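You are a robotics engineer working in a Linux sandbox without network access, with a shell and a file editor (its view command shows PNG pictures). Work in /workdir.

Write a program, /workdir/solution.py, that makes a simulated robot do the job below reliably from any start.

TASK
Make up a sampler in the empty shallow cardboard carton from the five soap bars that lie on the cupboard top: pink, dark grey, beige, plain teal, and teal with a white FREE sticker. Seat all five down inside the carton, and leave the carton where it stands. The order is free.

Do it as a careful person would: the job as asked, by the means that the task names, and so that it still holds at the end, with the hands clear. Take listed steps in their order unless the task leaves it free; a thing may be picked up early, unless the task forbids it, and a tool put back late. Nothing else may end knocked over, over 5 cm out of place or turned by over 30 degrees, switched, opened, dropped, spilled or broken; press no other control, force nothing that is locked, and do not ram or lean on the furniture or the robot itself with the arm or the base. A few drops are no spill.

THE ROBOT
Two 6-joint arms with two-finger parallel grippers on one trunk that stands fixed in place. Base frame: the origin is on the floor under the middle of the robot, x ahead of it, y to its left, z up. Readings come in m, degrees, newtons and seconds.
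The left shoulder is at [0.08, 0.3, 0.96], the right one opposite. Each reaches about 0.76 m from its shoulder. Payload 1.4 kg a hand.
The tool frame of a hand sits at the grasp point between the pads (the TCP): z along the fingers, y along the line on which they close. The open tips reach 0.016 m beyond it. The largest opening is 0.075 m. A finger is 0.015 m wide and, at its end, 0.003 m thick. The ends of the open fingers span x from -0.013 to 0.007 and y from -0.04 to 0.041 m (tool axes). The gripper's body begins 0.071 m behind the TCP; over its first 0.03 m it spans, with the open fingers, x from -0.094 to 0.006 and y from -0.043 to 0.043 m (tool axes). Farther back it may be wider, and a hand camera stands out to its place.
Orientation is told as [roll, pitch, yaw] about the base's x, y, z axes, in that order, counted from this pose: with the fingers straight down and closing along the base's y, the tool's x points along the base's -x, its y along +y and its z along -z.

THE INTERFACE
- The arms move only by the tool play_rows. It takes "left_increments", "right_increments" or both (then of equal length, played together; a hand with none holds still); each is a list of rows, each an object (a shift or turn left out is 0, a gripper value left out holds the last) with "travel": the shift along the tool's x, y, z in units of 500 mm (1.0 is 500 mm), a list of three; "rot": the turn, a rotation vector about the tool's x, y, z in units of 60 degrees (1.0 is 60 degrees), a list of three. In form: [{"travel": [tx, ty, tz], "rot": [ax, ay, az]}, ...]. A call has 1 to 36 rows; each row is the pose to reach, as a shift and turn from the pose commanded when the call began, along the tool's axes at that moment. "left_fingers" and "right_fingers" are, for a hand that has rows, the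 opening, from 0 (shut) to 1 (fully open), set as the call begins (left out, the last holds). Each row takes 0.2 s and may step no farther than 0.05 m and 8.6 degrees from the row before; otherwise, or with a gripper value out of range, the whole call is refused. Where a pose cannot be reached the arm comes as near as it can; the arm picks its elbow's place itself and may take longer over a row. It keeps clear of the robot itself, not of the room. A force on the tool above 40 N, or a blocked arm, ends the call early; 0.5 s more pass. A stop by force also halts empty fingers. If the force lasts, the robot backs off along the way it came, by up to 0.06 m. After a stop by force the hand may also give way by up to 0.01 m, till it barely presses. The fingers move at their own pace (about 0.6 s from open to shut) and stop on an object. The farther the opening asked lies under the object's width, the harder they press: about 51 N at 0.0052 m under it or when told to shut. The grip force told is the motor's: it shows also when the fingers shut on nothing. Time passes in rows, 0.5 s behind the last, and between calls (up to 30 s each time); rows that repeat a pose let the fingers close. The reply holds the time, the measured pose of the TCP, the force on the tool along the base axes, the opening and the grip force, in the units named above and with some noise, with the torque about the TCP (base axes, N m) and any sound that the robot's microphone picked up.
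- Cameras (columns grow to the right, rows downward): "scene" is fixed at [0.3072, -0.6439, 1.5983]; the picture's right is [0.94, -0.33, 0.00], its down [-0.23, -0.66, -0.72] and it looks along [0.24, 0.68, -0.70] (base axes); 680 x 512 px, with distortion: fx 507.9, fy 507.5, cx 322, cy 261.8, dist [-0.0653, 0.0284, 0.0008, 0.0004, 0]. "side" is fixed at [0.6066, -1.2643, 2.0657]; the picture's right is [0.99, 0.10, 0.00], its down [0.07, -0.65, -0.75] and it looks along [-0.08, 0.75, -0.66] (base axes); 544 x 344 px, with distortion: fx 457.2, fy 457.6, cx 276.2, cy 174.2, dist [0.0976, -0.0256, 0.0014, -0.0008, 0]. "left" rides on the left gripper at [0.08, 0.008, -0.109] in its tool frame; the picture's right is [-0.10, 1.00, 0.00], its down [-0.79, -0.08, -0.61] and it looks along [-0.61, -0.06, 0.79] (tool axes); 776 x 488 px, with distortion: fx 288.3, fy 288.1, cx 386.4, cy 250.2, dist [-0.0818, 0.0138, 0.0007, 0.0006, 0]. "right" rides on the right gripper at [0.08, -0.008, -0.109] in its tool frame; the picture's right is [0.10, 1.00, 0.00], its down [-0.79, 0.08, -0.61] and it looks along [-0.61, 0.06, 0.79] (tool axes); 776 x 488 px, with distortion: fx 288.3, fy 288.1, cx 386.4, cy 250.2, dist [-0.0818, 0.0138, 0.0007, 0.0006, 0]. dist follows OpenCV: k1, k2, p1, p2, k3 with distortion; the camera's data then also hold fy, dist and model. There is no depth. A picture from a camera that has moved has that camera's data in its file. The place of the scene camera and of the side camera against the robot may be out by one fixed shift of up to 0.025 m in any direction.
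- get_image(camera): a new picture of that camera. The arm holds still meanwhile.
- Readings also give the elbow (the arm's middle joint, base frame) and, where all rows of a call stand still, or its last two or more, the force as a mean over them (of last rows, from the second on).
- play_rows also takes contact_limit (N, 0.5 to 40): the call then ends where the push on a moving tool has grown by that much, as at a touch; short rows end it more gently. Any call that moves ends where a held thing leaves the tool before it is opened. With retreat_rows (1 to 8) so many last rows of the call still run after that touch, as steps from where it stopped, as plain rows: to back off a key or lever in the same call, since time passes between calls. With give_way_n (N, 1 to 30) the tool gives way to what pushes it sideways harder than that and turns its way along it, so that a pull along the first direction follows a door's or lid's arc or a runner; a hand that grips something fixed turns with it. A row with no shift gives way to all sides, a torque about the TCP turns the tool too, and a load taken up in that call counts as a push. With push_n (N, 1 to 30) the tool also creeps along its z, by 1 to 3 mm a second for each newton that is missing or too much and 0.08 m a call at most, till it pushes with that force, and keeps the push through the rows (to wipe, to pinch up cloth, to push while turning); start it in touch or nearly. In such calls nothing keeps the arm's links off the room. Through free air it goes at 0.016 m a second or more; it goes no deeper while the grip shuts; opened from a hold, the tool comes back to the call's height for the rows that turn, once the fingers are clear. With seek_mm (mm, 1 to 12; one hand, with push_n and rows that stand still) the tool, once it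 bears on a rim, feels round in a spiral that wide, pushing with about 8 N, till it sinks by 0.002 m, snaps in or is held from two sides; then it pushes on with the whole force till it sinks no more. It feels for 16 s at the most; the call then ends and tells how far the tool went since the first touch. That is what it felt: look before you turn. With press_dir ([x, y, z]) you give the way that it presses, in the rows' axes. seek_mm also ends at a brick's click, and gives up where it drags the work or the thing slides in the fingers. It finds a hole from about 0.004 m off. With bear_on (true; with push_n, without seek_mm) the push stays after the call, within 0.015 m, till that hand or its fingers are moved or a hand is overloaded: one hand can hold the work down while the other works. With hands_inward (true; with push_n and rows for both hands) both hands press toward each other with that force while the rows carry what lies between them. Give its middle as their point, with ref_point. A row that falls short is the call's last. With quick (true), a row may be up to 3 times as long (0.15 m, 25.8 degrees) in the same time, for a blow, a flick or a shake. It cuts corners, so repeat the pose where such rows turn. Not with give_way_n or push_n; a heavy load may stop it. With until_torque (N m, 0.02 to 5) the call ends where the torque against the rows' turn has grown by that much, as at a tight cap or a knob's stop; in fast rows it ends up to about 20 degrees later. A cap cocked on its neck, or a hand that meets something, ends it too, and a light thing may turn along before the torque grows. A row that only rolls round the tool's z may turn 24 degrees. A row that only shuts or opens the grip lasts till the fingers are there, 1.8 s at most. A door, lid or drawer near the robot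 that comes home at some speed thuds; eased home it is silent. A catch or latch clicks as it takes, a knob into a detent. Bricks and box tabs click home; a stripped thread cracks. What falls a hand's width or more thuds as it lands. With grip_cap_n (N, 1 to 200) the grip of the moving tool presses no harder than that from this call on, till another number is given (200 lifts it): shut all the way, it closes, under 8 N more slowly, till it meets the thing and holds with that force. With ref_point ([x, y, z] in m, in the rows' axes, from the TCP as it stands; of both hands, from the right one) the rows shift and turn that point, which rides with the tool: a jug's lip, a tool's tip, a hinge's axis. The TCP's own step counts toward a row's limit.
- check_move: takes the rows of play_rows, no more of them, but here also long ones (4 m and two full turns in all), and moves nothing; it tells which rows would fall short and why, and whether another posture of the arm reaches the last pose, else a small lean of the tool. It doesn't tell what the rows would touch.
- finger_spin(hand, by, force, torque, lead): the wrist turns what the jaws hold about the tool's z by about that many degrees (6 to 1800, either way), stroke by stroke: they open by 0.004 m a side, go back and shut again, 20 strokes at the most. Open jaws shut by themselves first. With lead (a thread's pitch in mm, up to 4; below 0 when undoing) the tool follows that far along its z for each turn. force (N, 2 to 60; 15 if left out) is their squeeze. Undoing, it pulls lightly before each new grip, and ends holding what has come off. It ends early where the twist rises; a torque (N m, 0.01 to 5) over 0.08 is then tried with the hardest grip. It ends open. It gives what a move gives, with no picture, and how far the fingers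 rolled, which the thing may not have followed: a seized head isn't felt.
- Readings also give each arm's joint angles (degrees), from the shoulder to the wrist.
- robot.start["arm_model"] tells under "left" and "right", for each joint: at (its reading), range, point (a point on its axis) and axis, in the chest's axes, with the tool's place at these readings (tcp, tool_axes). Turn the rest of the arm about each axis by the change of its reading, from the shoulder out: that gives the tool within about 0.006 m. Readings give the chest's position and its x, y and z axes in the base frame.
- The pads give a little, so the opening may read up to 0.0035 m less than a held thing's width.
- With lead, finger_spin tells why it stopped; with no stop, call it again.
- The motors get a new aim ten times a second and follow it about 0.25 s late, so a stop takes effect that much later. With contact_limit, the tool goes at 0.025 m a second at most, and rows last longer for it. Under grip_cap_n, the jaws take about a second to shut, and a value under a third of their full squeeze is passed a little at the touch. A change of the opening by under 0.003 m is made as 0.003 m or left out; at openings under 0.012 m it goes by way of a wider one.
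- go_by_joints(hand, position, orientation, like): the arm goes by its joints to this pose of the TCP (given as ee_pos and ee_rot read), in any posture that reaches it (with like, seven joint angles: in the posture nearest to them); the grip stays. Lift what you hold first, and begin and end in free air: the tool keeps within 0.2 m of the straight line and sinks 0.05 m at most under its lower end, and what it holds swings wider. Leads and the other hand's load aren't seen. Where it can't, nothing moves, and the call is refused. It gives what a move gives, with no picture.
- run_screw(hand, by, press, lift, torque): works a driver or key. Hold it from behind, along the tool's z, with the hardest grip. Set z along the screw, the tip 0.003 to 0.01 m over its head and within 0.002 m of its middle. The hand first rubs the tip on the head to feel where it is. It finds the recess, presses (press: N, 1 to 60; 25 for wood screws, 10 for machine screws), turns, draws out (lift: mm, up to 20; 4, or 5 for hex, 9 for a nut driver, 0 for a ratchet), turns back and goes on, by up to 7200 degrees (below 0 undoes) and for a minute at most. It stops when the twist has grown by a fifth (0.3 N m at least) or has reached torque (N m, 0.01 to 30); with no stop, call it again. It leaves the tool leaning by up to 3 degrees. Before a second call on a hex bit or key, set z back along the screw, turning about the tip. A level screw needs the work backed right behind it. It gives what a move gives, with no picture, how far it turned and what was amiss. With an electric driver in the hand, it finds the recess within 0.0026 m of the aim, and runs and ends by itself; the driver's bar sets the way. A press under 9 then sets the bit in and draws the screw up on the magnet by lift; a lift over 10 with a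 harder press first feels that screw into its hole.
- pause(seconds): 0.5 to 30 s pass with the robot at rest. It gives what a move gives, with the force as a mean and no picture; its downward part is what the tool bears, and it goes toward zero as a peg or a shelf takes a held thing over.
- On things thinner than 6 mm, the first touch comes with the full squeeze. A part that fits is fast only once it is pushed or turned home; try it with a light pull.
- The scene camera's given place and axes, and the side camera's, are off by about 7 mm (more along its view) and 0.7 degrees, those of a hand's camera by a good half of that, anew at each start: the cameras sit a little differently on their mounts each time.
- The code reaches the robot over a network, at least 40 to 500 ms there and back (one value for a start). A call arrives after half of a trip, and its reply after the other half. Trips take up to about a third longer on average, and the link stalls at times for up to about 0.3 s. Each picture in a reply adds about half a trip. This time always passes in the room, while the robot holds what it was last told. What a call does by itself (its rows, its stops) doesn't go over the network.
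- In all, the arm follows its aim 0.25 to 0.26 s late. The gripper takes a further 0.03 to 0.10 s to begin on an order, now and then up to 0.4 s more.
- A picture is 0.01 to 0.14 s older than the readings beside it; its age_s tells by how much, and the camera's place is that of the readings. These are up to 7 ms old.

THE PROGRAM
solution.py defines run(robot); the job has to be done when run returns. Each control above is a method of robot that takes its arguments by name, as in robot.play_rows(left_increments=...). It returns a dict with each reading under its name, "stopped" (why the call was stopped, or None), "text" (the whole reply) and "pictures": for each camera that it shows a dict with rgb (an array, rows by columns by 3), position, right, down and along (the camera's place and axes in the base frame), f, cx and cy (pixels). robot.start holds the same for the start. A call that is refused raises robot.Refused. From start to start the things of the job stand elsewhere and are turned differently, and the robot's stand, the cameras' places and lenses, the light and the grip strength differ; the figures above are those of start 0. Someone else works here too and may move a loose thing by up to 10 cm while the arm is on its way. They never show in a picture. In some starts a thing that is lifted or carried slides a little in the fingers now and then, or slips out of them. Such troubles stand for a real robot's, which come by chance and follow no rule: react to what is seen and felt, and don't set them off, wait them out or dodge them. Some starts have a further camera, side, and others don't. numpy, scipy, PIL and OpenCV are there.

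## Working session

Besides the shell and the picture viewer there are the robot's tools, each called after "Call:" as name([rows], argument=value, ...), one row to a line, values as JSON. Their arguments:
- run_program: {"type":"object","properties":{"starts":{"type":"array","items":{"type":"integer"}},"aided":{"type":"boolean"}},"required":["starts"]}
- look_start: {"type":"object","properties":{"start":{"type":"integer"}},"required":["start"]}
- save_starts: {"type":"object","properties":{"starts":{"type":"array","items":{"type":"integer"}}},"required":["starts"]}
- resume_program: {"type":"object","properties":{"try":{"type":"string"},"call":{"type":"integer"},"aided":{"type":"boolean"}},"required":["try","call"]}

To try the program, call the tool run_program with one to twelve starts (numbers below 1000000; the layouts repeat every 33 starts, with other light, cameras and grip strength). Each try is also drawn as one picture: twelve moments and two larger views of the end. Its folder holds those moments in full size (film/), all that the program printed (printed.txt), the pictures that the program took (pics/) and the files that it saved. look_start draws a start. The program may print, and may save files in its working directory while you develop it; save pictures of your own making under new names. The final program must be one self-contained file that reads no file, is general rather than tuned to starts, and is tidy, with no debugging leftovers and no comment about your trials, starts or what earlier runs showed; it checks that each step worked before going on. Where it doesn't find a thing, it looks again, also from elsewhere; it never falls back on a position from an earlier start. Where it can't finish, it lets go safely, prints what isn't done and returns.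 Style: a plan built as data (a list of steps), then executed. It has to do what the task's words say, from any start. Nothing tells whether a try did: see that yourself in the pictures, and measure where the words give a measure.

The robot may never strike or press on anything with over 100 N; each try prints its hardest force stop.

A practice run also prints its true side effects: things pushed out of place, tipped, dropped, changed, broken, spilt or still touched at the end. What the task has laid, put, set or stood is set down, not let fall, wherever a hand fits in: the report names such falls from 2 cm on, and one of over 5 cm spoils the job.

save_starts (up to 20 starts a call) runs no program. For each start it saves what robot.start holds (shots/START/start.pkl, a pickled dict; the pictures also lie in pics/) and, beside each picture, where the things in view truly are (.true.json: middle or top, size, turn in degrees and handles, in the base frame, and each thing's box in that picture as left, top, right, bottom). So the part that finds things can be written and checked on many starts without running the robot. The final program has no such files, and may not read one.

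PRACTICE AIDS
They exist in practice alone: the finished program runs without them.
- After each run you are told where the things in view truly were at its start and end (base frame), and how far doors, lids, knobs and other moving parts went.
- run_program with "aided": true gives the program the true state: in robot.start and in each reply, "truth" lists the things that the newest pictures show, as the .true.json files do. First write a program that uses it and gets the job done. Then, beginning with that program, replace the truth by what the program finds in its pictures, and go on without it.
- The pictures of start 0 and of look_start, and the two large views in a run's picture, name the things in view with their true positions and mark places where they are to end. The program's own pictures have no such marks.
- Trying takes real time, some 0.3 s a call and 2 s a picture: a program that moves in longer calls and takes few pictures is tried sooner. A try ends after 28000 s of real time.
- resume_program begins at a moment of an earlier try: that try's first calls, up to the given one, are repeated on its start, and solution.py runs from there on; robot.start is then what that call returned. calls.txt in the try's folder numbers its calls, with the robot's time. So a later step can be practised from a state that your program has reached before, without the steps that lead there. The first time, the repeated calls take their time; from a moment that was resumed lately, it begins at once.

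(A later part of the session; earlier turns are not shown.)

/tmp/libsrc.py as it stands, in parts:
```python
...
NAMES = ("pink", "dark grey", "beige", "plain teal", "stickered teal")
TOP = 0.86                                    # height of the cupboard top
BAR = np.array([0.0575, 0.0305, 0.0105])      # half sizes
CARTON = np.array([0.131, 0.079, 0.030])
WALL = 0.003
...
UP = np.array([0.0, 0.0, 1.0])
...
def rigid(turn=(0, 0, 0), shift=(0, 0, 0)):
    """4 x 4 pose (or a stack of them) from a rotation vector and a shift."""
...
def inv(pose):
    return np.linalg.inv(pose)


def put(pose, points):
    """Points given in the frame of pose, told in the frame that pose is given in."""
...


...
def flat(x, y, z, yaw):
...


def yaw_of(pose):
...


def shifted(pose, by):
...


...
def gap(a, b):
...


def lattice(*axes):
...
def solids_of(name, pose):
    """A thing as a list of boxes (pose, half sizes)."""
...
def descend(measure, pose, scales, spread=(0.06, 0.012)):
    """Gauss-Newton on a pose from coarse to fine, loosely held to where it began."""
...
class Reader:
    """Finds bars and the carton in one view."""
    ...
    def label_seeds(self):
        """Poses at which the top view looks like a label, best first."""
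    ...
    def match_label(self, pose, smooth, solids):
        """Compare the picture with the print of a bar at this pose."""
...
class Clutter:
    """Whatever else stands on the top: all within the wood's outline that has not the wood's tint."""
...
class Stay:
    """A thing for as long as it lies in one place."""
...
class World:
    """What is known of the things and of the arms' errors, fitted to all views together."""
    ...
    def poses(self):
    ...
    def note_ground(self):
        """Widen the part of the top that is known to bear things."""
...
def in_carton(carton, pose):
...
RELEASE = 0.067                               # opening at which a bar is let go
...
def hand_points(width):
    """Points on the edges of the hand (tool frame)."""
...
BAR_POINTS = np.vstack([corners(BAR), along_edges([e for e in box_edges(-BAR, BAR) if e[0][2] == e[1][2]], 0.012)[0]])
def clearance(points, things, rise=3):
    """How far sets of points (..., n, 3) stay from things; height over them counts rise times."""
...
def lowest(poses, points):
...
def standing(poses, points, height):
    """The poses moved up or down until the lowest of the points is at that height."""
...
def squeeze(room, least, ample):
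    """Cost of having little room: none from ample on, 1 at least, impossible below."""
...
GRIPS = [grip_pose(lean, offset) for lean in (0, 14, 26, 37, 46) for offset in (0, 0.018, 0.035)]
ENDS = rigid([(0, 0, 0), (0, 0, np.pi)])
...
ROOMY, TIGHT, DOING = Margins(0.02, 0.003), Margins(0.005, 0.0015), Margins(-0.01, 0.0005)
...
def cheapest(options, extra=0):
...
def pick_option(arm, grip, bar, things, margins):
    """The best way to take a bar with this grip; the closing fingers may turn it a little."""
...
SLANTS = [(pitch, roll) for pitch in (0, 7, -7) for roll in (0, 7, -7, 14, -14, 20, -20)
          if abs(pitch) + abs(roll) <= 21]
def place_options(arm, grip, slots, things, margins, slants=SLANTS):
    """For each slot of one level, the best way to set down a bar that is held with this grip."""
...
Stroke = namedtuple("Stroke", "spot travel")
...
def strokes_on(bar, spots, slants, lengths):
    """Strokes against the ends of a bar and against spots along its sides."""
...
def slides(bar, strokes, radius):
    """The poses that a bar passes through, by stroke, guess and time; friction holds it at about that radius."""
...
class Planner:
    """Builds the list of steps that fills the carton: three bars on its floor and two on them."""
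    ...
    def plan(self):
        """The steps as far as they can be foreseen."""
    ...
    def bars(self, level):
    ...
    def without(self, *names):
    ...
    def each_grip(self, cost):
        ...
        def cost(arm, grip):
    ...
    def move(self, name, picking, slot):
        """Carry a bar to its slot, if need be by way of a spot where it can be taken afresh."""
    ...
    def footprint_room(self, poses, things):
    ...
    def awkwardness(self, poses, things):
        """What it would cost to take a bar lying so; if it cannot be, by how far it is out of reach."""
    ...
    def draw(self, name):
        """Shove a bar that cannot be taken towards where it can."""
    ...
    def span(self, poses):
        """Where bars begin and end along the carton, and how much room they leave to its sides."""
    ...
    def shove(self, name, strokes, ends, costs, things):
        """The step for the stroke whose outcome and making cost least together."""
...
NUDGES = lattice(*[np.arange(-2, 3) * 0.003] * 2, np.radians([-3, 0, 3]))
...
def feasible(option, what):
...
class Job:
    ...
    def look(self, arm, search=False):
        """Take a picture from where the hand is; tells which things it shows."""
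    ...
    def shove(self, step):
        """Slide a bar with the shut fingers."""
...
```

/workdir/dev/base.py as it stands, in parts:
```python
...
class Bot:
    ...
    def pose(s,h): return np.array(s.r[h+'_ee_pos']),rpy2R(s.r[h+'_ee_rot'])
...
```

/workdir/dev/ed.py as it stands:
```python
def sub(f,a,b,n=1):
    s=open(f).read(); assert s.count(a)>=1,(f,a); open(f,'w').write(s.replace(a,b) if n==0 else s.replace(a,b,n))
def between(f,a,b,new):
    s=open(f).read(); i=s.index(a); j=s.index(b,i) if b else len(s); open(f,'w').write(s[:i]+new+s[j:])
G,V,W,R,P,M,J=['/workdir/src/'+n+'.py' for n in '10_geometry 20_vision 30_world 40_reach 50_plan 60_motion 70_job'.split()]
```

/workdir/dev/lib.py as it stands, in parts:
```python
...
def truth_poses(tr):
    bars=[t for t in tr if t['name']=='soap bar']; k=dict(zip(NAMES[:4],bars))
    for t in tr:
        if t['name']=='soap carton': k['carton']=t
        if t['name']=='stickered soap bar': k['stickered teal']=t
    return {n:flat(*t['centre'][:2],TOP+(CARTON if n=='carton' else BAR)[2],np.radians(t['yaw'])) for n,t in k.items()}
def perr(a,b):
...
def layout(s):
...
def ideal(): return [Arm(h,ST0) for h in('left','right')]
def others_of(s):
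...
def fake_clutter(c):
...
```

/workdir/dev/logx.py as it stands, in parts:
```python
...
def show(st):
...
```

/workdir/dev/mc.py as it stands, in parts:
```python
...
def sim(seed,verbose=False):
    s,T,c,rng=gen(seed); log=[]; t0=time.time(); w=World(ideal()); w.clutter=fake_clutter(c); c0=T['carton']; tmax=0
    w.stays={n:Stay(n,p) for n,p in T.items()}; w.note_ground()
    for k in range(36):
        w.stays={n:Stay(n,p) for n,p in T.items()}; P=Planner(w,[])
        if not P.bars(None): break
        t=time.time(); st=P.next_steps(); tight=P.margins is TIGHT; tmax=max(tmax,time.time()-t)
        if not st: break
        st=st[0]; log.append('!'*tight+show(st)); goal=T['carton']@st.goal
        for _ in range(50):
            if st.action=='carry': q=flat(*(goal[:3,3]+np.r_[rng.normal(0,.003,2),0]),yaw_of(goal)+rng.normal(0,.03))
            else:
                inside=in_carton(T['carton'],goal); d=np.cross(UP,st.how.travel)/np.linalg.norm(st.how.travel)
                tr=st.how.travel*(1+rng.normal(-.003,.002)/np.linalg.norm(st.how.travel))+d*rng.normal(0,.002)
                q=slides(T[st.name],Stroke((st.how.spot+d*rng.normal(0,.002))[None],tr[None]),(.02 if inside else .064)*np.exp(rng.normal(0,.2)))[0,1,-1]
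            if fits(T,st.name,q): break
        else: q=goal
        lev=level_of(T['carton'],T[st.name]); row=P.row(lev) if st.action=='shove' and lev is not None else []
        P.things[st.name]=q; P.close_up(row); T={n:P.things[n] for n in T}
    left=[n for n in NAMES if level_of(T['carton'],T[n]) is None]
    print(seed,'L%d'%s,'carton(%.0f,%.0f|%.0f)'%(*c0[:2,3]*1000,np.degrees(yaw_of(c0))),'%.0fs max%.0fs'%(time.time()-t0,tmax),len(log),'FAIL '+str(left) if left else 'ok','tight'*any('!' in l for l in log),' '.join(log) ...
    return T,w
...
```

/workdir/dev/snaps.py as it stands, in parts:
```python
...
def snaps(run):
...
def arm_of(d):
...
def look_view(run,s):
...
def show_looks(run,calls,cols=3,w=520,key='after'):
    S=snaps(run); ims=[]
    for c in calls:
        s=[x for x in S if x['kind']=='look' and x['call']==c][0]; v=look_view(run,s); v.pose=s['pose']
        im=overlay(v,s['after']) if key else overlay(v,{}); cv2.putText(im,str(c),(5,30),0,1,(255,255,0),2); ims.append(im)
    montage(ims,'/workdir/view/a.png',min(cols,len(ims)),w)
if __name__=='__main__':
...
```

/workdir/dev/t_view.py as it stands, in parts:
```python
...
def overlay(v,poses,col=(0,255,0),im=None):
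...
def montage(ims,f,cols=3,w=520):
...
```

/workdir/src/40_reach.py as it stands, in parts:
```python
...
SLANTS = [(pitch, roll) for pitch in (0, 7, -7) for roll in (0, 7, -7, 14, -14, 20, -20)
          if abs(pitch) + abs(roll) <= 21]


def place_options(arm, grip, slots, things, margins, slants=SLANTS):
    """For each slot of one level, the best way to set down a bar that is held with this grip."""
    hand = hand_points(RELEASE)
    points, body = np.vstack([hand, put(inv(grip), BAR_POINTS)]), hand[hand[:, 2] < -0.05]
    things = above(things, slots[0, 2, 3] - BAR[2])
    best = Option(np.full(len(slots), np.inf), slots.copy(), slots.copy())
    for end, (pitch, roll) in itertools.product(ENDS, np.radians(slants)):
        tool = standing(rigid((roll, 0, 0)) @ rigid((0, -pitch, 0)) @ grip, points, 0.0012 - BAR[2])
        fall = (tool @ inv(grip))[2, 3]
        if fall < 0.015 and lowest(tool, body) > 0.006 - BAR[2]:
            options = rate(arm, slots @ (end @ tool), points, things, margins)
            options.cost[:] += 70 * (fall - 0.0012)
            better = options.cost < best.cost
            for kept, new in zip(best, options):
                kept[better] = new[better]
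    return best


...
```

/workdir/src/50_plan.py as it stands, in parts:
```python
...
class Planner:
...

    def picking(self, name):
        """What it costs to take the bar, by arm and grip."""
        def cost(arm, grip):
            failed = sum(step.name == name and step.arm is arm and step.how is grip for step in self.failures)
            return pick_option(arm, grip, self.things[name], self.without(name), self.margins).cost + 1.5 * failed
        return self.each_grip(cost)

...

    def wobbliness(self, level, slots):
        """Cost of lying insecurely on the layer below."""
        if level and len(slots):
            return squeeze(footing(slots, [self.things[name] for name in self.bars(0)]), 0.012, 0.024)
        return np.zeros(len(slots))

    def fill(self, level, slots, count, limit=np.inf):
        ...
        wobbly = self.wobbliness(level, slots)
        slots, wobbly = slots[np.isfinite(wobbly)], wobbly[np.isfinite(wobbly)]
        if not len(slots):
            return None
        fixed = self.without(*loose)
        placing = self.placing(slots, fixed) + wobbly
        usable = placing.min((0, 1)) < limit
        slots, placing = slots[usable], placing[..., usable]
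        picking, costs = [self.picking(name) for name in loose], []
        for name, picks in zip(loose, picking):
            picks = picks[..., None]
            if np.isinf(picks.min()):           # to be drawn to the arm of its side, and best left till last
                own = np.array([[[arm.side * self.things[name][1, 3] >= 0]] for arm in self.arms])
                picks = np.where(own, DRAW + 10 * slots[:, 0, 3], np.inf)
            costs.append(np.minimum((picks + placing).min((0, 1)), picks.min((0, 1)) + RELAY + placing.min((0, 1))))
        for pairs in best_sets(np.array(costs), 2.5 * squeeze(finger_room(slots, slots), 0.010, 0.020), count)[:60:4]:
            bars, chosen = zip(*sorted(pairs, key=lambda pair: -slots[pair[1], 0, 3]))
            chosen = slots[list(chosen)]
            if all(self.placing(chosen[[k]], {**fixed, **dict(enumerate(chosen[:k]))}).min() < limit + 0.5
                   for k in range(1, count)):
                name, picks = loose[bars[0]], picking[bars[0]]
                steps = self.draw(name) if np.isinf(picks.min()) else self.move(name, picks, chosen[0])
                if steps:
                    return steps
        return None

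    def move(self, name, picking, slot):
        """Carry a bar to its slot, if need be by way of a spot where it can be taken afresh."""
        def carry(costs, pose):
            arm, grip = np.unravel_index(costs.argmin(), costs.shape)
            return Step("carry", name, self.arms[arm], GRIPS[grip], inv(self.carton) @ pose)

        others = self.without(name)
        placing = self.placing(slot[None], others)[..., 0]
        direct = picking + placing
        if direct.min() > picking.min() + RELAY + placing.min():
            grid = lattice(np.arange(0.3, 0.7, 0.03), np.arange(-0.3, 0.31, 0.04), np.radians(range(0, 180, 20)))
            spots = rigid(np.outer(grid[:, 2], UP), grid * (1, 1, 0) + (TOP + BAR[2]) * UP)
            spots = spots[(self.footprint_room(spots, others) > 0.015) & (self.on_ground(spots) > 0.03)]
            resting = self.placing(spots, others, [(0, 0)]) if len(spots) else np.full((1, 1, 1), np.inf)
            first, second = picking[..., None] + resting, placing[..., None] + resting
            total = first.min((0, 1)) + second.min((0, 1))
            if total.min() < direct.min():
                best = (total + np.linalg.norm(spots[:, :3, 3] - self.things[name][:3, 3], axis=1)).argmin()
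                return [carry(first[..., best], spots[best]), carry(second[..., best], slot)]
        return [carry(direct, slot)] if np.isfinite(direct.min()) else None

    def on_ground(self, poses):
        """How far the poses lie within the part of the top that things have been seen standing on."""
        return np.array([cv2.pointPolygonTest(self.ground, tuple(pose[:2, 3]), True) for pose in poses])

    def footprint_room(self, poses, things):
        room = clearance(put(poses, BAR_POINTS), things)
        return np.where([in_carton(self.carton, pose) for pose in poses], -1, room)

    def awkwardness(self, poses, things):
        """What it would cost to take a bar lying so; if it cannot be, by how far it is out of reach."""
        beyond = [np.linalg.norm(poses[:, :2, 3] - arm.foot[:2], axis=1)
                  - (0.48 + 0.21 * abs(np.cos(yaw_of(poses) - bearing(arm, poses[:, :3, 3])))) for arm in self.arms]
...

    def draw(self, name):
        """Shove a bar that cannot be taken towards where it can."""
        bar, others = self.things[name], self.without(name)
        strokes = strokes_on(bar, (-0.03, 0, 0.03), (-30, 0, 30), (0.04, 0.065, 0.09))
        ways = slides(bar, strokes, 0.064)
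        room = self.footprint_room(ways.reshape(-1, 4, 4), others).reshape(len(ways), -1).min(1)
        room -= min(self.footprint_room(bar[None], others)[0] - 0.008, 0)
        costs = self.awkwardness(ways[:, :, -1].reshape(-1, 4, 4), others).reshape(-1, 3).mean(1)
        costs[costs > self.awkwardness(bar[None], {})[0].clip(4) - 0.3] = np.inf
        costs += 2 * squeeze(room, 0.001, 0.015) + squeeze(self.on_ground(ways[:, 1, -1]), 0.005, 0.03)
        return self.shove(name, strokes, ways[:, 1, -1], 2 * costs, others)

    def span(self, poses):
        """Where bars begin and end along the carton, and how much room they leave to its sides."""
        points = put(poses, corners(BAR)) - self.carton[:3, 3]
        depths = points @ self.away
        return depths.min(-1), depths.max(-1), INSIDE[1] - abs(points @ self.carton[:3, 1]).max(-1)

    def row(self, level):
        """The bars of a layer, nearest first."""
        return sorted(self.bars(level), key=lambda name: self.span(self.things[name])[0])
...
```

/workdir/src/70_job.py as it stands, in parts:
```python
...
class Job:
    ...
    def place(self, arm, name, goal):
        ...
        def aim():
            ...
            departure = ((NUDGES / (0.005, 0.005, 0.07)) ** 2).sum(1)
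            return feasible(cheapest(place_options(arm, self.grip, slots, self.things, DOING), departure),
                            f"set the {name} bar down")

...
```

View /workdir/runs/017_start16/film.png

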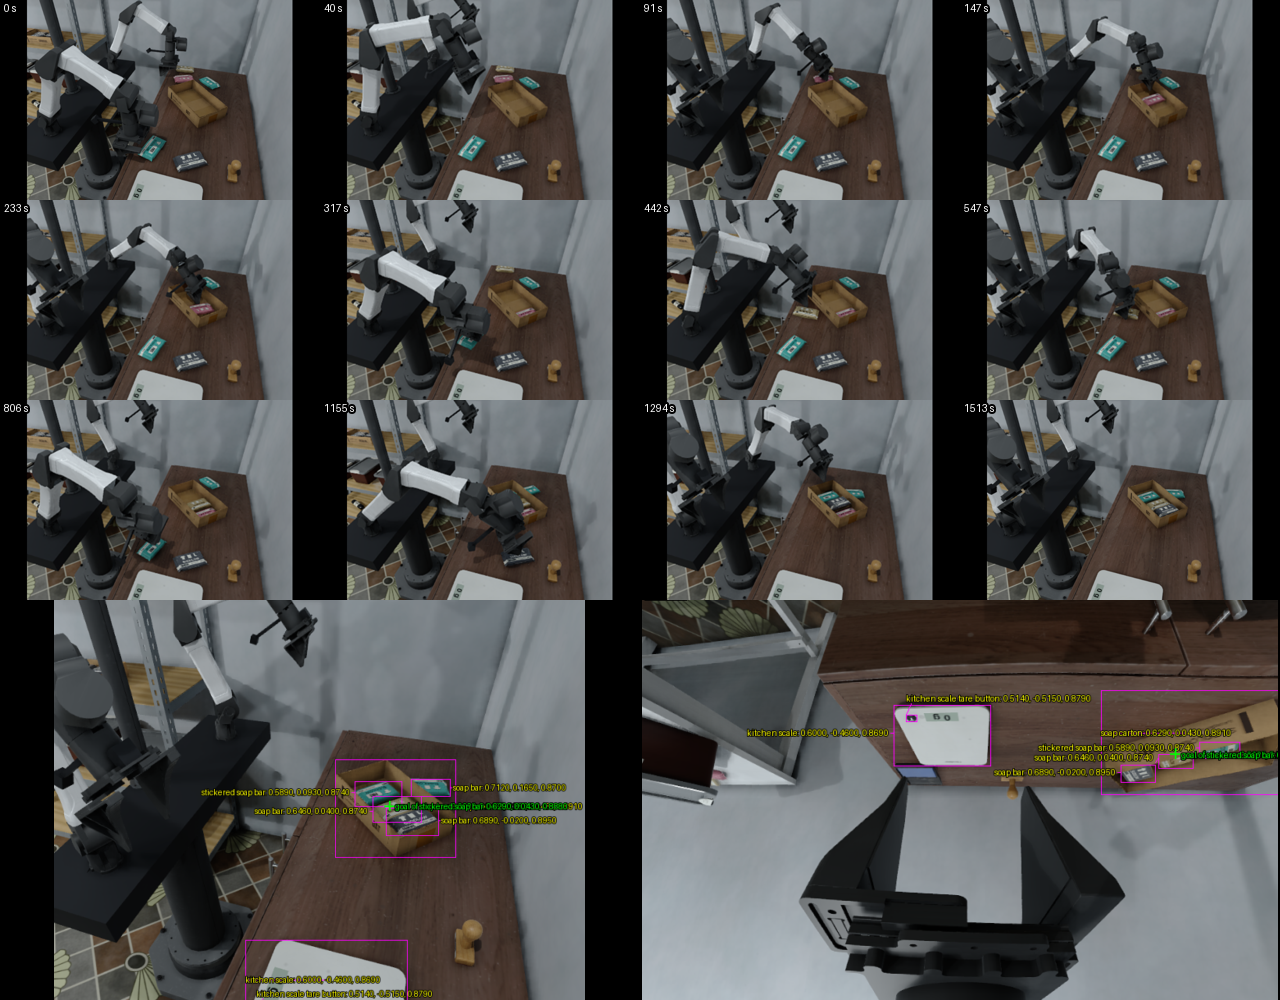

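```bash
cd /workdir/dev; cat > rp.py <<'E'
from snaps import *
from t10 import show
def world_at(run,call):
    S=snaps(run); s=[x for x in S if x['kind']=='plan' and x['call']==call][0]; sv=[x for x in S if x['kind']=='survey' and x['call']<=call][-1]
    w=World([arm_of(a) for a in s['arms']]); w.stays={n:Stay(n,p,True) for n,p in s['things'].items()}; w.ground=s['ground']
    for d in sv['clutter']:
        k=Clutter.__new__(Clutter); k.distances=np.float32(d); w.clutter={k:rigid(shift=(TOP+CARTON[2])*UP)}
    return w
if __name__=='__main__':
    for call in sys.argv[2:]:
        P=Planner(world_at(sys.argv[1],int(call)),[]); t=time.time(); p=P.plan(); print(call,'%.0fs'%(time.time()-t),' '.join(map(show,p)),'LEFT'*bool(P.bars(None)),flush=True)
E
cat > t11.py <<'E'
from rp import *
w=world_at('017_start16',140); P=Planner(w,[]); arm=w.arms[1]; grip=GRIPS[12]
slot=P.carton@flat(-.018,0,WALL+BAR[2]-CARTON[2],np.pi/2); th=P.without('stickered teal')
slots=slot@rigid(np.outer(NUDGES[:,2],UP),NUDGES*(1,1,0))
for name,g in [('nom',grip),('deep',shifted(grip,-.002*UP)),('high',shifted(grip,.002*UP)),('p+',rigid((0,.03,0))@grip),('p-',rigid((0,-.03,0))@grip),('x+',shifted(grip,(.003,0,0))),('x-',shifted(grip,(-.003,0,0)))]:
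    hand=hand_points(RELEASE); points,body=np.vstack([hand,put(inv(g),BAR_POINTS)]),hand[hand[:,2]<-.05]
    out=[]
    for sl in SLANTS:
        o=place_options(arm,g,slots,th,DOING,[sl]); pitch,roll=np.radians(sl)
        tool=standing(rigid((roll,0,0))@rigid((0,-pitch,0))@g,points,0.0012-BAR[2])
        if np.isfinite(o.cost).any() or sl[1] in(20,-20): out.append('%s c%.1f n%d fall%.1f body%.1f'%(sl,o.cost.min(),np.isfinite(o.cost).sum(),(tool@inv(g))[2,3]*1000,(lowest(tool,body)+BAR[2])*1000))
    print(name,' | '.join(out))
E
python3 t11.py
```

```text
nom (0, 20) cinf n0 fall11.2 body17.6 | (0, -20) cinf n0 fall11.2 body17.6 | (7, -14) c1.0 n75 fall15.0 body6.4
deep (0, 20) cinf n0 fall13.1 body17.6 | (0, -20) cinf n0 fall13.1 body17.6
high (0, 20) cinf n0 fall11.0 body19.3 | (0, -20) cinf n0 fall11.0 body19.3 | (7, 0) c0.9 n16 fall8.1 body6.9 | (7, -7) c0.8 n59 fall11.7 body7.7 | (7, -14) c1.0 n75 fall15.0 body8.3
p+ (0, 20) cinf n0 fall11.4 body21.9 | (0, -20) cinf n0 fall11.4 body21.9 | (7, -7) c1.9 n12 fall11.7 body10.1 | (7, -14) c1.1 n54 fall15.0 body10.7
p- (0, 20) cinf n0 fall11.0 body13.2 | (0, -20) c2.9 n4 fall11.0 body13.2
x+ (0, 20) cinf n0 fall11.2 body17.6 | (0, -20) cinf n0 fall11.2 body17.6 | (7, -7) c0.9 n36 fall11.7 body6.1 | (7, -14) c1.0 n75 fall15.0 body6.8
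x- (0, 20) cinf n0 fall11.2 body17.6 | (0, -20) c3.0 n4 fall11.2 body17.6 | (7, -14) c1.0 n75 fall15.0 body6.1
```

```bash
cd /workdir/dev; python3 - <<'E'
from ed import *
sub(R,'''          if abs(pitch) + abs(roll) <= 21]
''','''          if abs(pitch) + abs(roll) <= 21]
FINE_SLANTS = lattice(np.arange(-9, 11, 3), np.arange(-21, 22, 3.5))
''')
sub(R,"        if fall < 0.015 and lowest(tool, body) > 0.006 - BAR[2]:","        if min(0.018 - fall, lowest(tool, body) + BAR[2] - 0.003) > 1.2 * margins.least:")
sub(J,"cheapest(place_options(arm, self.grip, slots, self.things, DOING), departure),\n                            f\"set the {name} bar down\")","cheapest(options, departure), f\"set the {name} bar down\")")
sub(J,"            return feasible(cheapest(options,","            options = place_options(arm, self.grip, slots, self.things, DOING, FINE_SLANTS)\n            return feasible(cheapest(options,")
between(P,"    def picking(","    def wobbliness",'''    def failed(self, arm, grip):
        return [step for step in self.failures if step.arm is arm and step.how is grip]

    def picking(self, name):
        """What it costs to take the bar, by arm and grip."""
        def cost(arm, grip):
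            setback = sum(step.name == name for step in self.failed(arm, grip))
            return pick_option(arm, grip, self.things[name], self.without(name), self.margins).cost + setback
        return self.each_grip(cost)

    def placing(self, poses, things, slants=SLANTS):
        """What it costs to set a bar down, by arm, grip and pose."""
        def cost(arm, grip):
            setback = sum(np.linalg.norm((self.carton @ step.goal - poses)[:, :3, 3], axis=1) < 0.015
                          for step in self.failed(arm, grip))
            return place_options(arm, grip, poses, things, self.margins, slants).cost + 0.7 * setback
        return self.each_grip(cost)

''')
between(P,"            grid = lattice(np.arange(0.3, 0.7","            first, second =",'''            spots, resting = self.spots(others)
''')
between(P,"    def on_ground(","    def footprint_room",'''    def spots(self, things):
        """Free places on the top, and what it costs to set a bar down there or take it up, by arm and grip."""
        grid = lattice(np.arange(0.3, 0.72, 0.03), np.arange(-0.4, 0.41, 0.04), np.radians(range(0, 180, 20)))
        spots = rigid(np.outer(grid[:, 2], UP), grid * (1, 1, 0) + (TOP + BAR[2]) * UP)
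        unsafe = squeeze(self.footprint_room(spots, things), 0.015, 0.016) + squeeze(self.on_ground(spots), 0.03, 0.031)
        keep = np.argsort(unsafe)[:max(np.isfinite(unsafe).sum(), 1)]
        return spots[keep], self.placing(spots[keep], things, [(0, 0)]) + unsafe[keep]

    def on_ground(self, poses):
        """How far the poses lie within the part of the top that things have been seen standing on."""
        return np.array([cv2.pointPolygonTest(self.ground, tuple(pose[:2, 3]), True) for pose in poses])

''')
between(P,"    def awkwardness(","    def span(",'''    def draw(self, name):
        """Shove a bar that cannot be taken towards where it can."""
        def remoteness(poses):
            turns = abs((yaw_of(poses)[:, None] - yaw_of(spots) + np.pi / 2) % np.pi - np.pi / 2)
            ways = np.linalg.norm(poses[:, None, :2, 3] - spots[:, :2, 3], axis=2) + 0.04 * turns
            return (3 + resting.min((0, 1)) / 2 + 30 * ways).min(1)

        bar, others = self.things[name], self.without(name)
        spots, resting = self.spots(others)
        strokes = strokes_on(bar, (-0.04, -0.02, 0, 0.02, 0.04), (-35, 0, 35), (0.03, 0.06, 0.09))
        ways = slides(bar, strokes, 0.064)
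        ends = ways[:, :, -1].reshape(-1, 4, 4)
        room = self.footprint_room(ways.reshape(-1, 4, 4), others).reshape(len(ways), -1).min(1)
        room -= min(self.footprint_room(bar[None], others)[0] - 0.008, 0)
        costs = np.minimum(self.placing(ends, others, [(0, 0)]).min((0, 1)), remoteness(ends)).reshape(-1, 3).mean(1)
        costs[costs > remoteness(bar[None]) - 0.3] = np.inf
        costs += 2 * squeeze(room, 0.001, 0.015) + squeeze(self.on_ground(ways[:, 1, -1]), 0.005, 0.03)
        return self.shove(name, strokes, ways[:, 1, -1], 2 * costs, others)

''')
sub(P,'''                steps = self.draw(name) if np.isinf(picks.min()) else self.move(name, picks, chosen[0])
''','''                steps = draw(name) if np.isinf(picks.min()) else self.move(name, picks, chosen[0])
''')
sub(P,'''        picking, costs = [self.picking(name) for name in loose], []
''','''        picking, costs, draw = [self.picking(name) for name in loose], [], functools.cache(self.draw)
''')
E
python3 --version; python3 rp.py 017_start16 140 498 705
```

```text
Python 3.13.15
140 21s c:bei:L(46,0)>0(53,0,90) s:bei:L([-20,22],[27,-29])>0(13,0,90) s:bei:L([-20,22],[20,-22])>0(-17,0,90) c:sti:R(46,18)>0(58,0,90) c:pla:L(46,35)>1(-52,0,60) s:dar:R([-54,-21],[11,27])>T(-259,189,69) c:dar:R(46,35)>1(65,-7,90) 
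498 34s s:dar:R([-54,-21],[12,27])>T(-254,189,68) c:dar:R(46,35)>1(-37,-0,90) s:pla:L([4,-36],[-6,59])>T(110,-177,89) s:pla:L([-56,-23],[13,58])>T(122,-213,65) c:pla:L(46,18)>1(53,-0,75) 
705 42s  LEFT
```

```bash
cd /workdir/dev; cat > mc2.py <<'E'
from mc import *
def trial(seed,verbose=False):
    rng=np.random.default_rng(seed); s=int(rng.integers(20)); T=layout(s); cl=fake_clutter(others_of(s)); w=World(ideal()); w.clutter=cl
    w.stays={n:Stay(n,p) for n,p in T.items()}; w.note_ground(); name=NAMES[rng.choice(5,p=[.1,.2,.15,.4,.15])]
    T={n:T[n] for n in ('carton',name)}; p=T[name]
    while True:
        if seed%2: a=rng.uniform(0,2*np.pi); d=np.r_[np.cos(a),np.sin(a),0]*rng.uniform(.05,.1)
        else: d=(T['carton']-p)[:3,3]*(1,1,0)*rng.uniform(.1,.8)+np.r_[rng.normal(0,.02,2),0]
        q=flat(*(p[:3,3]+d),rng.uniform(0,np.pi))
        if not in_carton(T['carton'],q) and clearance(put(q,BAR_POINTS),{'carton':T['carton'],**cl})>.003 and q[0,3]<.76: break
    T[name]=q0=q; log=[]; t0=time.time()
    for k in range(9):
        w.stays={n:Stay(n,p) for n,p in T.items()}; w.note_ground(); P=Planner(w,[]); st=None
        for P.margins in (ROOMY,TIGHT):
            ok=np.isfinite(P.picking(name).min())
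            st=None if ok else P.draw(name)
            if ok or st: break
        if not st: break
        st=st[0]; log.append(show(st)); d=np.cross(UP,st.how.travel)/np.linalg.norm(st.how.travel)
        T[name]=slides(T[name],Stroke((st.how.spot+d*rng.normal(0,.003))[None],st.how.travel[None]*.95),.064*np.exp(rng.normal(0,.2)))[0,1,-1]
    f=lambda c:'(%.0f,%.0f|%.0f)'%(*c[:2,3]*1000,np.degrees(yaw_of(c))%180)
    if not ok or verbose: print(seed,'L%d'%s,'carton',f(T['carton']),name,f(q0),'->',f(T[name]),len(log),'ok' if ok else 'FAIL','%.0fs'%(time.time()-t0),flush=True)
    return ok,len(log),T,w,name
if __name__=='__main__':
    R=[trial(s)[:2] for s in range(*map(int,sys.argv[1:]))]; print('ok',np.mean([r[0] for r in R]),'strokes',np.bincount([r[1] for r in R]))
E
export OMP_NUM_THREADS=1 OPENBLAS_NUM_THREADS=1; (timeout 560 python3 mc2.py 0 80 > /tmp/o1.txt 2>&1 & timeout 560 python3 mc2.py 100 180 > /tmp/o2.txt 2>&1; wait); cat /tmp/o1.txt /tmp/o2.txt | cut -c1-300
```

```text
62 L8 carton (500,-40|90) plain teal (638,20|79) -> (651,39|86) 1 FAIL 9s
ok 0.9875 strokes [56 18  4  2]
ok 1.0 strokes [54 24  2]
```

```bash
cd /workdir/runs; grep -B6 -A3 "did not slide" 017_start0/log.txt | cut -c1-170; echo; grep -B9 -A2 "not where" 017_start3/log.txt | cut -c1-170; echo;  grep -B9 -A1 "not where" 017_start16/log.txt | cut -c1-170; for r in 017_start{0,17,3,4}; do echo == $r; grep -A12 'STEP.* s:' $r/log.txt 2>/dev/null | grep -E 'STEP.* s:|done|TROUBLE' | awk '/STEP/{s=$4; p=1; next} p{print s, $0; p=0}' | cut -c1-80; done
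```

```text
PLAN #118 29s s:pin:R([-32,1],[18,6])>0(79,0,90) s:pin:R([-31,5],[11,-1])>0(90,-3,90) c:bei:L(46,0)>0(-41,-7,90) s:bei:L([-29,-9],[37,15])>0(-2,0,85) s:bei:R([-30,1],[19,
STEP #118 t=332 s:pin:R([-32,1],[18,6])>0(79,0,90)
  look #120 t1.1 s1.5 c1.5 p1.1 wob 2.4
  down #129 cost 2.1 lean 53 slack 0.36 4,2,-3 -2,-1,-15 0,1,3 0,1,3 0,1,2 0,1,2 F [1.2 0.1 0. ]
  up w 0.0000 3,2,-13 -7,-4,-29 1,0,2 | stroke 2,0,13 2,2,11 3,2,11
  look #138 t1.0 s1.2 c1.5 p+ wob 1.9
  TROUBLE #138 Outdated the pink bar did not slide w 0.0751
PLAN #140 20s s:pin:L([-32,1],[18,6])>0(81,1,90) s:pin:L([-31,5],[11,-1])>0(93,-2,90) c:bei:L(46,0)>0(-41,0,90) s:bei:L([-30,-3],[39,4])>0(-1,-0,90) s:bei:R([-30,-3],[19,
STEP #140 t=391 s:pin:L([-32,1],[18,6])>0(81,1,90)
  look #142 t0.8 b2.6 c0.9 p1.7 wob 1.2

  done True (-54,-7,-15|-90) carton (625,-24,890|10)
STEP #58 t=179 s:pin:L([-28,-11],[36,17])>0(-14,0,85)
  look #60 t0.8 c0.5 d1.5 s1.8 p1.2 wob 1.3
  down #69 cost 2.6 lean 41 slack 0.15 -1,1,4 -1,2,-6 2,-1,1 3,-1,6 -1,1,-4 0,0,-4 F [-5.9  4.3 -1.6]
  up w 0.0000 2,0,-1 0,0,-1 | stroke -9,-4,-6 2,1,-4 1,2,0
  look #77 t0.6 c2.0 d0.9 s1.3 wob 1.2
  look #79 t0.8 c1.8 d0.9 s1.0 wob 1.1
  look #81 t1.8 c2.9 wob 3.0
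  look #83 c2.1 s1.6 wob 2.3
  TROUBLE #83 Trouble the pink is not where it was w 0.0745
SURVEY #110 25s tpcb tc tcb tpc tpcb tpcdsb tpcds pcds pcds tpc tpcd pcb t(661,196,870|-78) p(609,-25,874|-78) c(628,-24,890|10) d(450,-352,871|-106) s(441,-225,870|-172)
PLAN #110 19s s:pin:R([-29,-6],[39,8])>0(21,2,91) s:pin:R([-29,-6],[39,8])>0(61,3,91) s:pin:R([-31,2],[29,-1])>0(90,-5,90) c:bei:L(46,18)>0(12,-7,90) c:dar:R(26,35)>0(-64

  look #638 s1.1 c1.3 d0.8 t+ wob 2.3
  done False (32,-144,-20|60) carton (635,35,890|133)
PLAN #638 180s s:dar:L([-20,22],[26,-29])>1(-63,1,89) s:dar:L([-20,22],[13,-14])>1(-83,1,89) s:dar:L([-29,14],[10,-6])>1(-94,-2,91) LEFT
STEP #638 t=2342 s:dar:L([-20,22],[26,-29])>1(-63,1,89)
  look #640 s2.1 t2.7 c1.7 d1.0 wob 1.6
  down #649 cost 0.4 lean 38 slack 0.51 0,0,3 0,0,1 1,-1,1 -1,0,-4 -1,0,-4 1,0,1 F [-4.3  1.7 -1.5]
  up w 0.0000 0,0,-12 0,0,-9 2,-1,10 | stroke -1,3,3 0,0,1
  look #657 b1.6 s2.9 c1.6 t2.3 wob 2.2
  look #659 b1.3 t2.0 c2.0 wob 1.6
  TROUBLE #659 Trouble the dark grey is not where it was w 0.0750
SURVEY #686 26s dsc dstbc tc dstbc dstc dstbc dsbc d c dsb dsb dsbc d(675,-16,895|32) s(594,84,874|-137) t(718,156,870|-167) b(651,31,874|43 tilt4) c(635,34,889|133) p(69
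== 017_start0
s:pin:R([-29,-13],[36,15])>0(4,5,91)   done False (6,-6,-16|100) carton (672,12,
s:pin:R([-31,0],[19,6])>0(25,-7,91)   done True (22,-6,-16|93) carton (670,15,89
s:pin:R([-29,-10],[36,16])>0(64,1,86)   done False (61,2,-17|101) carton (670,15
s:pin:R([-32,1],[18,6])>0(79,0,90)   TROUBLE #138 Outdated the pink bar did not 
s:pin:L([-32,1],[18,6])>0(81,1,90)   done True (82,1,-17|89) carton (669,15,890|
s:pin:L([-31,5],[11,-1])>0(93,-2,90)   done False (96,0,-18|89) carton (669,16,8
s:bei:R([-30,-3],[39,4])>0(6,-3,90)   done True (6,-2,-16|-90) carton (669,16,89
s:bei:R([-30,-3],[19,2])>0(26,-3,90)   done True (23,-1,-16|-93) carton (669,16,
s:pla:L([29,30],[-89,-1])>T(18,245,115)   done False (5,250,-20|-76) carton (669
s:pla:L([-34,48],[-14,-88])>T(4,188,138)   done False (15,200,-20|-39) carton (6
s:pla:R([-30,-4],[39,5])>1(-2,1,92)   done True (-3,2,4|-86) carton (669,15,890|
s:pla:R([-30,-4],[39,5])>1(38,2,92)   done False (39,0,4|-97) carton (669,16,890
s:sti:R([12,-40],[-47,76])>T(-66,-253,43)   done False (-74,-258,-19|50) carton 
== 017_start17
s:dar:R([-25,19],[32,-23])>0(12,4,88)   done False (17,1,-14|87) carton (690,-75
s:dar:R([-28,11],[36,-15])>0(-23,3,87)   done False (-18,5,-15|80) carton (689,-
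s:dar:R([-32,5],[38,-10])>0(-57,-3,88)   done False (-54,5,-15|83) carton (689,-
s:dar:R([-32,3],[29,-6])>0(-83,-2,88)   done False (-82,6,-16|89) carton (690,-7
s:dar:R([-32,0],[11,-1])>0(-93,3,91)   done False (-90,6,-16|89) carton (690,-77
s:sti:R([-26,16],[32,-23])>0(14,0,95)   done False (25,-6,-16|-91) carton (690,-
s:sti:R([-26,16],[32,-23])>0(-14,2,94)   done False (-11,5,-16|-98) carton (690,
s:pla:L([-1,42],[-38,-11])>T(71,-253,174)   done False (68,-257,-20|-0) carton (
== 017_start3
s:pin:L([-28,-11],[36,17])>0(-14,0,85)   TROUBLE #83 Trouble the pink is not whe
s:pin:R([-29,-6],[39,8])>0(21,2,91)   done False (22,0,-15|-98) carton (628,-24,
s:pin:R([-30,-4],[39,1])>0(61,-1,90)   done False (68,-2,-16|-100) carton (628,-
s:pin:R([-30,-12],[19,0])>0(86,1,91)   done False (87,-3,-17|-94) carton (628,-2
s:pla:L([-26,53],[-19,-61])>T(63,164,115)   done False (74,164,-20|-65) carton (
== 017_start4
s:pin:R([-27,13],[34,-20])>0(-4,0,95)   done False (-2,-5,-16|-91) carton (625,-
s:pin:R([-29,8],[38,-11])>0(-42,-4,89)   done False (-10,0,-16|-91) carton (625,
s:pin:R([-29,8],[38,-11])>0(-50,1,89)   done False (-47,3,-16|-97) carton (625,-
s:pin:R([-29,8],[36,-15])>0(-87,4,91)   done False (-87,8,-17|-96) carton (625,-
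s:pla:L([28,32],[-89,-6])>T(29,-171,141)   done False (42,-172,-19|119) carton (
s:pla:L([22,36],[-38,11])>T(70,-171,135)   done False (67,-166,-19|141) carton (
s:bei:L([0,57],[-45,-77])>T(107,-250,131)   done False (97,-267,-19|-50) carton 
```

```bash
cd /workdir/dev; cat > acc.py <<'E'
from snaps import *
def placements(run):
    S=snaps(run); out=[]
    for i,s in enumerate(S):
        if s['kind']=='release' and in_carton(np.eye(4),s['aim']):
            c=None
            for x in S[:i+3]:
                if x['kind']=='truth':
                    for t in x['truth'] or []:
                        if t['name']=='soap carton': c=flat(*t['centre'],np.radians(t['yaw']))
            tr_=[x for x in S[i:] if x['kind']=='truth'][0]['truth']; look=[x for x in S[i:] if x['kind']=='look'][0]
            if (look['after']['carton'][:3,0]@c[:3,0])<0: c=c@ENDS[1]
            bars=[inv(c)@flat(*t['centre'],np.radians(t['yaw'])) for t in tr_ if 'soap bar' in t['name']]
            if not bars: continue
            b=min(bars,key=lambda b:gap(b,s['aim']))
            est=inv(look['after']['carton'])@look['after'][s['name']]
            out.append(np.r_[perr(b,s['believed'])[[0,1,3]],perr(b,s['aim'])[[0,1,3]],perr(b,est)[[0,1,3]]])
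    return np.array(out)
if __name__=='__main__':
    A=np.vstack([placements(r) for r in sys.argv[1:]]); np.set_printoptions(precision=1); print('true-believed, true-aim, true-estimate after (x,y,yaw)'); print(A if len(A)<30 else ''); print('rms',np.sqrt((A**2).mean(0)),'max',abs(A).max(0))
E
python3 acc.py 017_start{0,17,3,4,16}; for s in 0 17 3 4 16; do python3 snaps.py 017_start$s; done
```

```text
true-believed, true-aim, true-estimate after (x,y,yaw)
[[  7.2  -8.8   0.1   9.2 -12.3  -0.2   1.2  -6.2   1.1]
 [  4.9  -0.6   0.1   6.7  -2.2  -0.1   0.7   0.4  -0.1]
 [  3.7   3.8  -1.    2.8   5.6  -3.6   0.1   4.1   0.2]
 [  4.1  -0.    1.1   4.5   0.2   1.   -0.3   0.2  -0.6]
 [  1.8  -1.5  -1.2   3.   -0.7  -1.1  -0.1   1.6  -0.9]
 [ -4.1  -1.5  -0.3  -1.8  -1.7   0.2  -1.   -1.6  -0.4]
 [ -0.6  -2.6  -2.2  -1.4  -4.2  -1.9  -0.5  -3.5  -0.9]
 [ -0.3   0.2  -0.9  -1.6  -0.2  -2.    1.1  -0.8  -0.9]
 [ -2.5   0.1  -1.   -1.4   1.8  -1.    0.3  -0.5  -0.7]
 [  0.4   1.2  -0.7  -1.4  -0.8  -1.1   0.6  -0.   -1. ]
 [ -0.6  -1.7   0.9  -1.9  -0.8   1.1  -0.4  -2.1   0.5]
 [  2.2  -2.1   1.    2.7  -2.4   1.    0.1  -0.3  -0.3]
 [  2.4  -0.3   0.7   2.8  -1.2  -1.    1.1   1.    0.9]
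 [  0.9   1.   -0.1   2.2   0.3  -0.    2.    0.1  -0.3]
 [ -1.6  -1.   -0.   -1.1  -1.2   0.1  -0.6   0.5  -0. ]
 [ -0.9  -1.4  -0.8   0.   -3.5  -1.    0.8  -0.8  -1.1]
 [ -3.4  -4.3  -1.   -2.9  -5.7  -0.9   1.3  -1.9   0.3]
 [  9.5   0.6  -2.    7.7  -3.6  -1.9   1.1  -1.1  -0.5]
 [  0.8   1.3  -1.8  -3.    2.4  -2.4   2.2   0.6  -0.3]
 [  1.5  -1.   -1.   -0.   -0.2  -1.1   0.4  -0.7  -1. ]
 [ -2.2  -1.1  -0.   -5.2  -2.5  -0.2  -0.5  -1.1   0. ]
 [ -1.6  -0.6  -0.   -2.1  -1.1  -0.   -0.1   4.3   0.8]
 [  0.2  -1.8  -0.1  -2.   -2.8  -0.2   0.   -1.2  -0.1]
 [ -3.8  -0.   -2.1  -3.2   0.7  -1.8  -0.2  -3.   -0.5]]
rms [3.4 2.4 1.1 3.7 3.5 1.4 0.9 2.2 0.7] max [ 9.5  8.8  2.2  9.2 12.3  3.6  2.2  6.2  1.1]
#7 (0.67, 0.019, 0.891, 8.0); #233 (0.671, 0.019, 0.891, 8.0); 
#7 (0.69, -0.073, 0.891, -20.0); #157 (0.691, -0.073, 0.891, -20.0); #247 (0.692, -0.073, 0.891, -20.0); 
#7 (0.623, -0.024, 0.891, 10.0); #77 (0.626, -0.023, 0.891, 10.0); #267 (0.627, -0.023, 0.891, 10.0); 
#7 (0.624, -0.063, 0.891, 165.0); #124 (0.625, -0.063, 0.891, 165.0); #141 (0.627, -0.064, 0.891, 165.0); 
#7 (0.629, 0.046, 0.891, -47.0); #123 (0.63, 0.045, 0.891, -47.0); #475 (0.629, 0.043, 0.891, -46.0); 
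```

```bash
cd /workdir/dev; python3 - <<'E'
from snaps import *
S=snaps('017_start3'); ims=[]
for run,calls in (('017_start3',(77,79,81,83)),('017_start16',(657,659))):
    S=snaps(run)
    for c in calls:
        s=[x for x in S if x['kind']=='look' and x['call']==c][0]; v=look_view(run,s); v.pose=s['pose']
        im=overlay(v,s['after']); cv2.putText(im,str(c),(5,30),0,1,(255,255,0),2); ims.append(im)
montage(ims,'/workdir/view/a.png',3,600)
E
```

```text
(no output)
```

View /workdir/view/a.png

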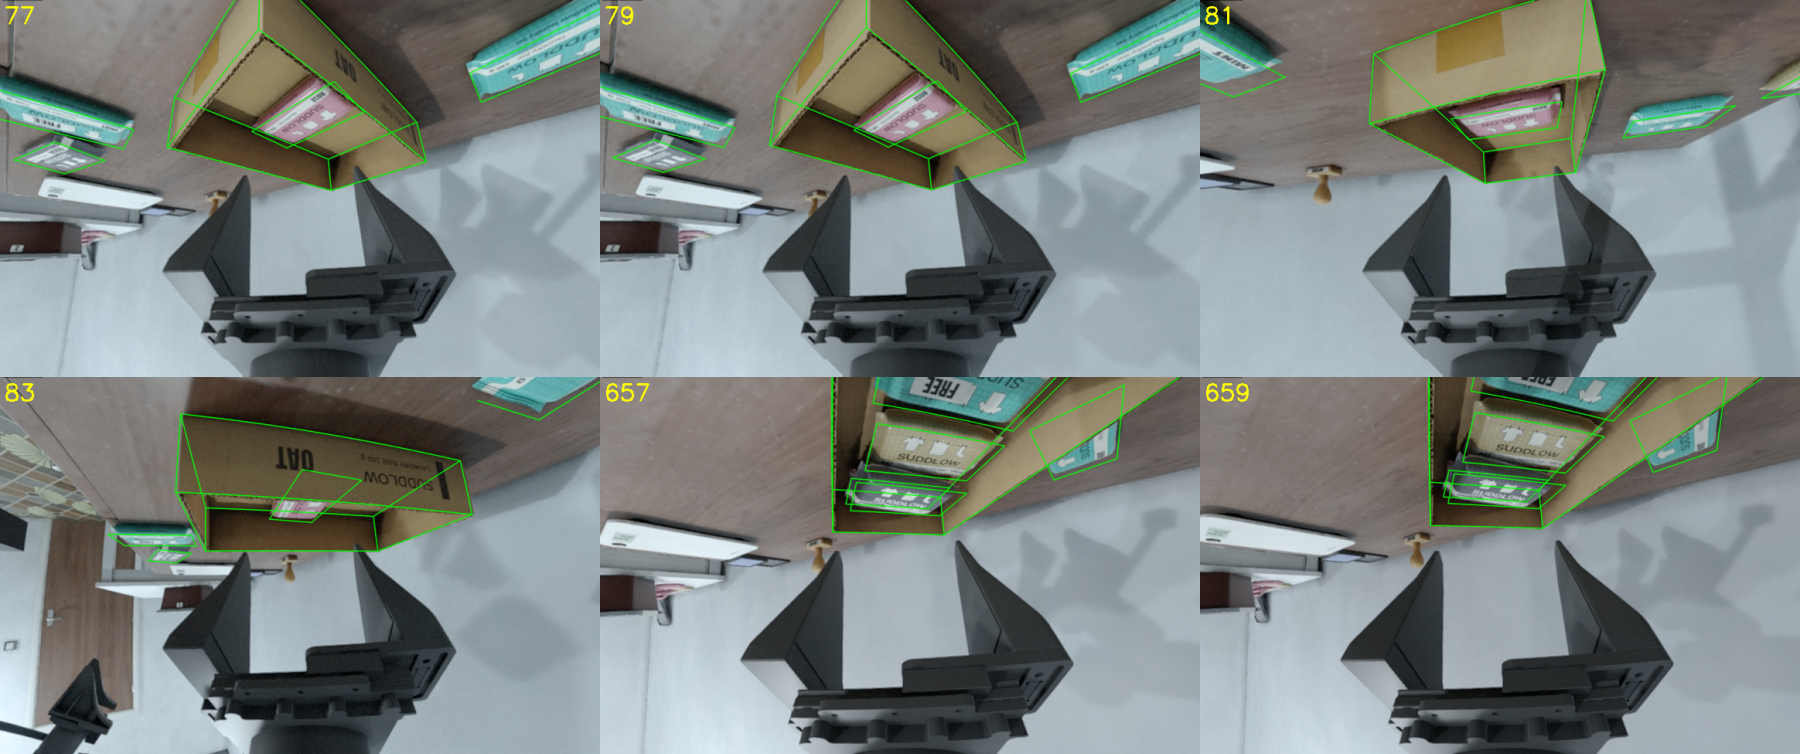

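```bash
cd /workdir/dev; cat > t11.py <<'E'
from snaps import *
for run,call,name in (('017_start3',77,'pink'),('017_start3',81,'pink'),('017_start16',657,'dark grey'),('017_start16',659,'dark grey')):
    S=snaps(run); s=[x for x in S if x['kind']=='look' and x['call']==call][0]; v=look_view(run,s); r=Reader(v)
    B={n:p for n,(p,_) in s['before'].items()}; solids=[b for n,p in B.items() if n!=name for b in solids_of(n,p)]
    f=lambda p:'(%.0f,%.0f,%.0f|%.0f)'%(*p[:3,3]*1000,np.degrees(yaw_of(p)))
    print(call,'expected',f(B[name]))
    for seed in [B[name],B[name]@ENDS[1]]+r.label_seeds():
        fit=descend(lambda at,sc:r.match_label(at,sc/1000,solids),seed,(5,5,4,3,3,2,2,1,1,.5,.5,.5))
        print('   ',f(seed),'->',fit and (f(fit.pose),round(fit.quality,2),fit.name))
E
python3 t11.py
```

```text
77 expected (611,-26,873|95)
    (611,-26,873|95) -> None
    (611,-26,873|-85) -> ('(607,-24,875|-78)', np.float64(0.91), 'pink')
    (658,195,870|-80) -> None
    (440,-220,870|-170) -> None
    (610,-25,870|-80) -> ('(607,-24,875|-78)', np.float64(0.91), 'pink')
    (415,-222,870|-170) -> None
    (663,173,870|-80) -> None
    (465,-215,870|-170) -> None
    (530,-60,870|-80) -> None
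    (535,-85,870|-80) -> None
    (528,-42,870|-80) -> None
    (522,-20,870|-80) -> None
81 expected (611,-26,873|95)
    (611,-26,873|95) -> None
    (611,-26,873|-85) -> ('(608,-24,874|-79)', np.float64(0.9), 'pink')
    (612,-22,870|-80) -> ('(608,-24,874|-78)', np.float64(0.9), 'pink')
    (615,-47,870|-80) -> ('(622,-48,869|-79)', np.float64(0.59), 'pink')
    (605,-2,870|-70) -> ('(608,-7,872|-70)', np.float64(0.53), 'pink')
    (572,-75,870|-80) -> None
    (560,-2,870|-80) -> None
    (578,-100,870|-80) -> None
    (648,-17,870|-80) -> None
    (558,20,870|-80) -> None
    (622,-152,870|10) -> None
    (598,-157,870|10) -> None
657 expected (678,-13,896|42)
    (678,-13,896|42) -> ('(681,-17,891|42)', np.float64(0.36), 'dark grey')
    (678,-13,896|-138) -> None
    (655,28,870|40) -> None
    (718,155,870|-170) -> None
    (742,160,870|-170) -> None
    (730,-85,870|-150) -> None
    (758,-67,870|-150) -> None
    (673,43,870|40) -> None
    (688,13,870|-140) -> None
    (745,-30,870|30) -> None
    (735,193,870|10) -> None
    (708,-145,870|-50) -> None
659 expected (678,-13,896|42)
    (678,-13,896|42) -> ('(682,-18,890|41)', np.float64(0.38), 'dark grey')
    (678,-13,896|-138) -> None
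    (655,30,870|40) -> None
    (718,155,870|-170) -> None
    (742,160,870|-170) -> None
    (673,45,870|40) -> None
    (752,-67,870|-150) -> None
    (730,-82,870|-150) -> None
    (690,15,870|-140) -> None
    (742,-27,870|30) -> None
    (708,-145,870|-50) -> None
    (732,193,870|10) -> None
```

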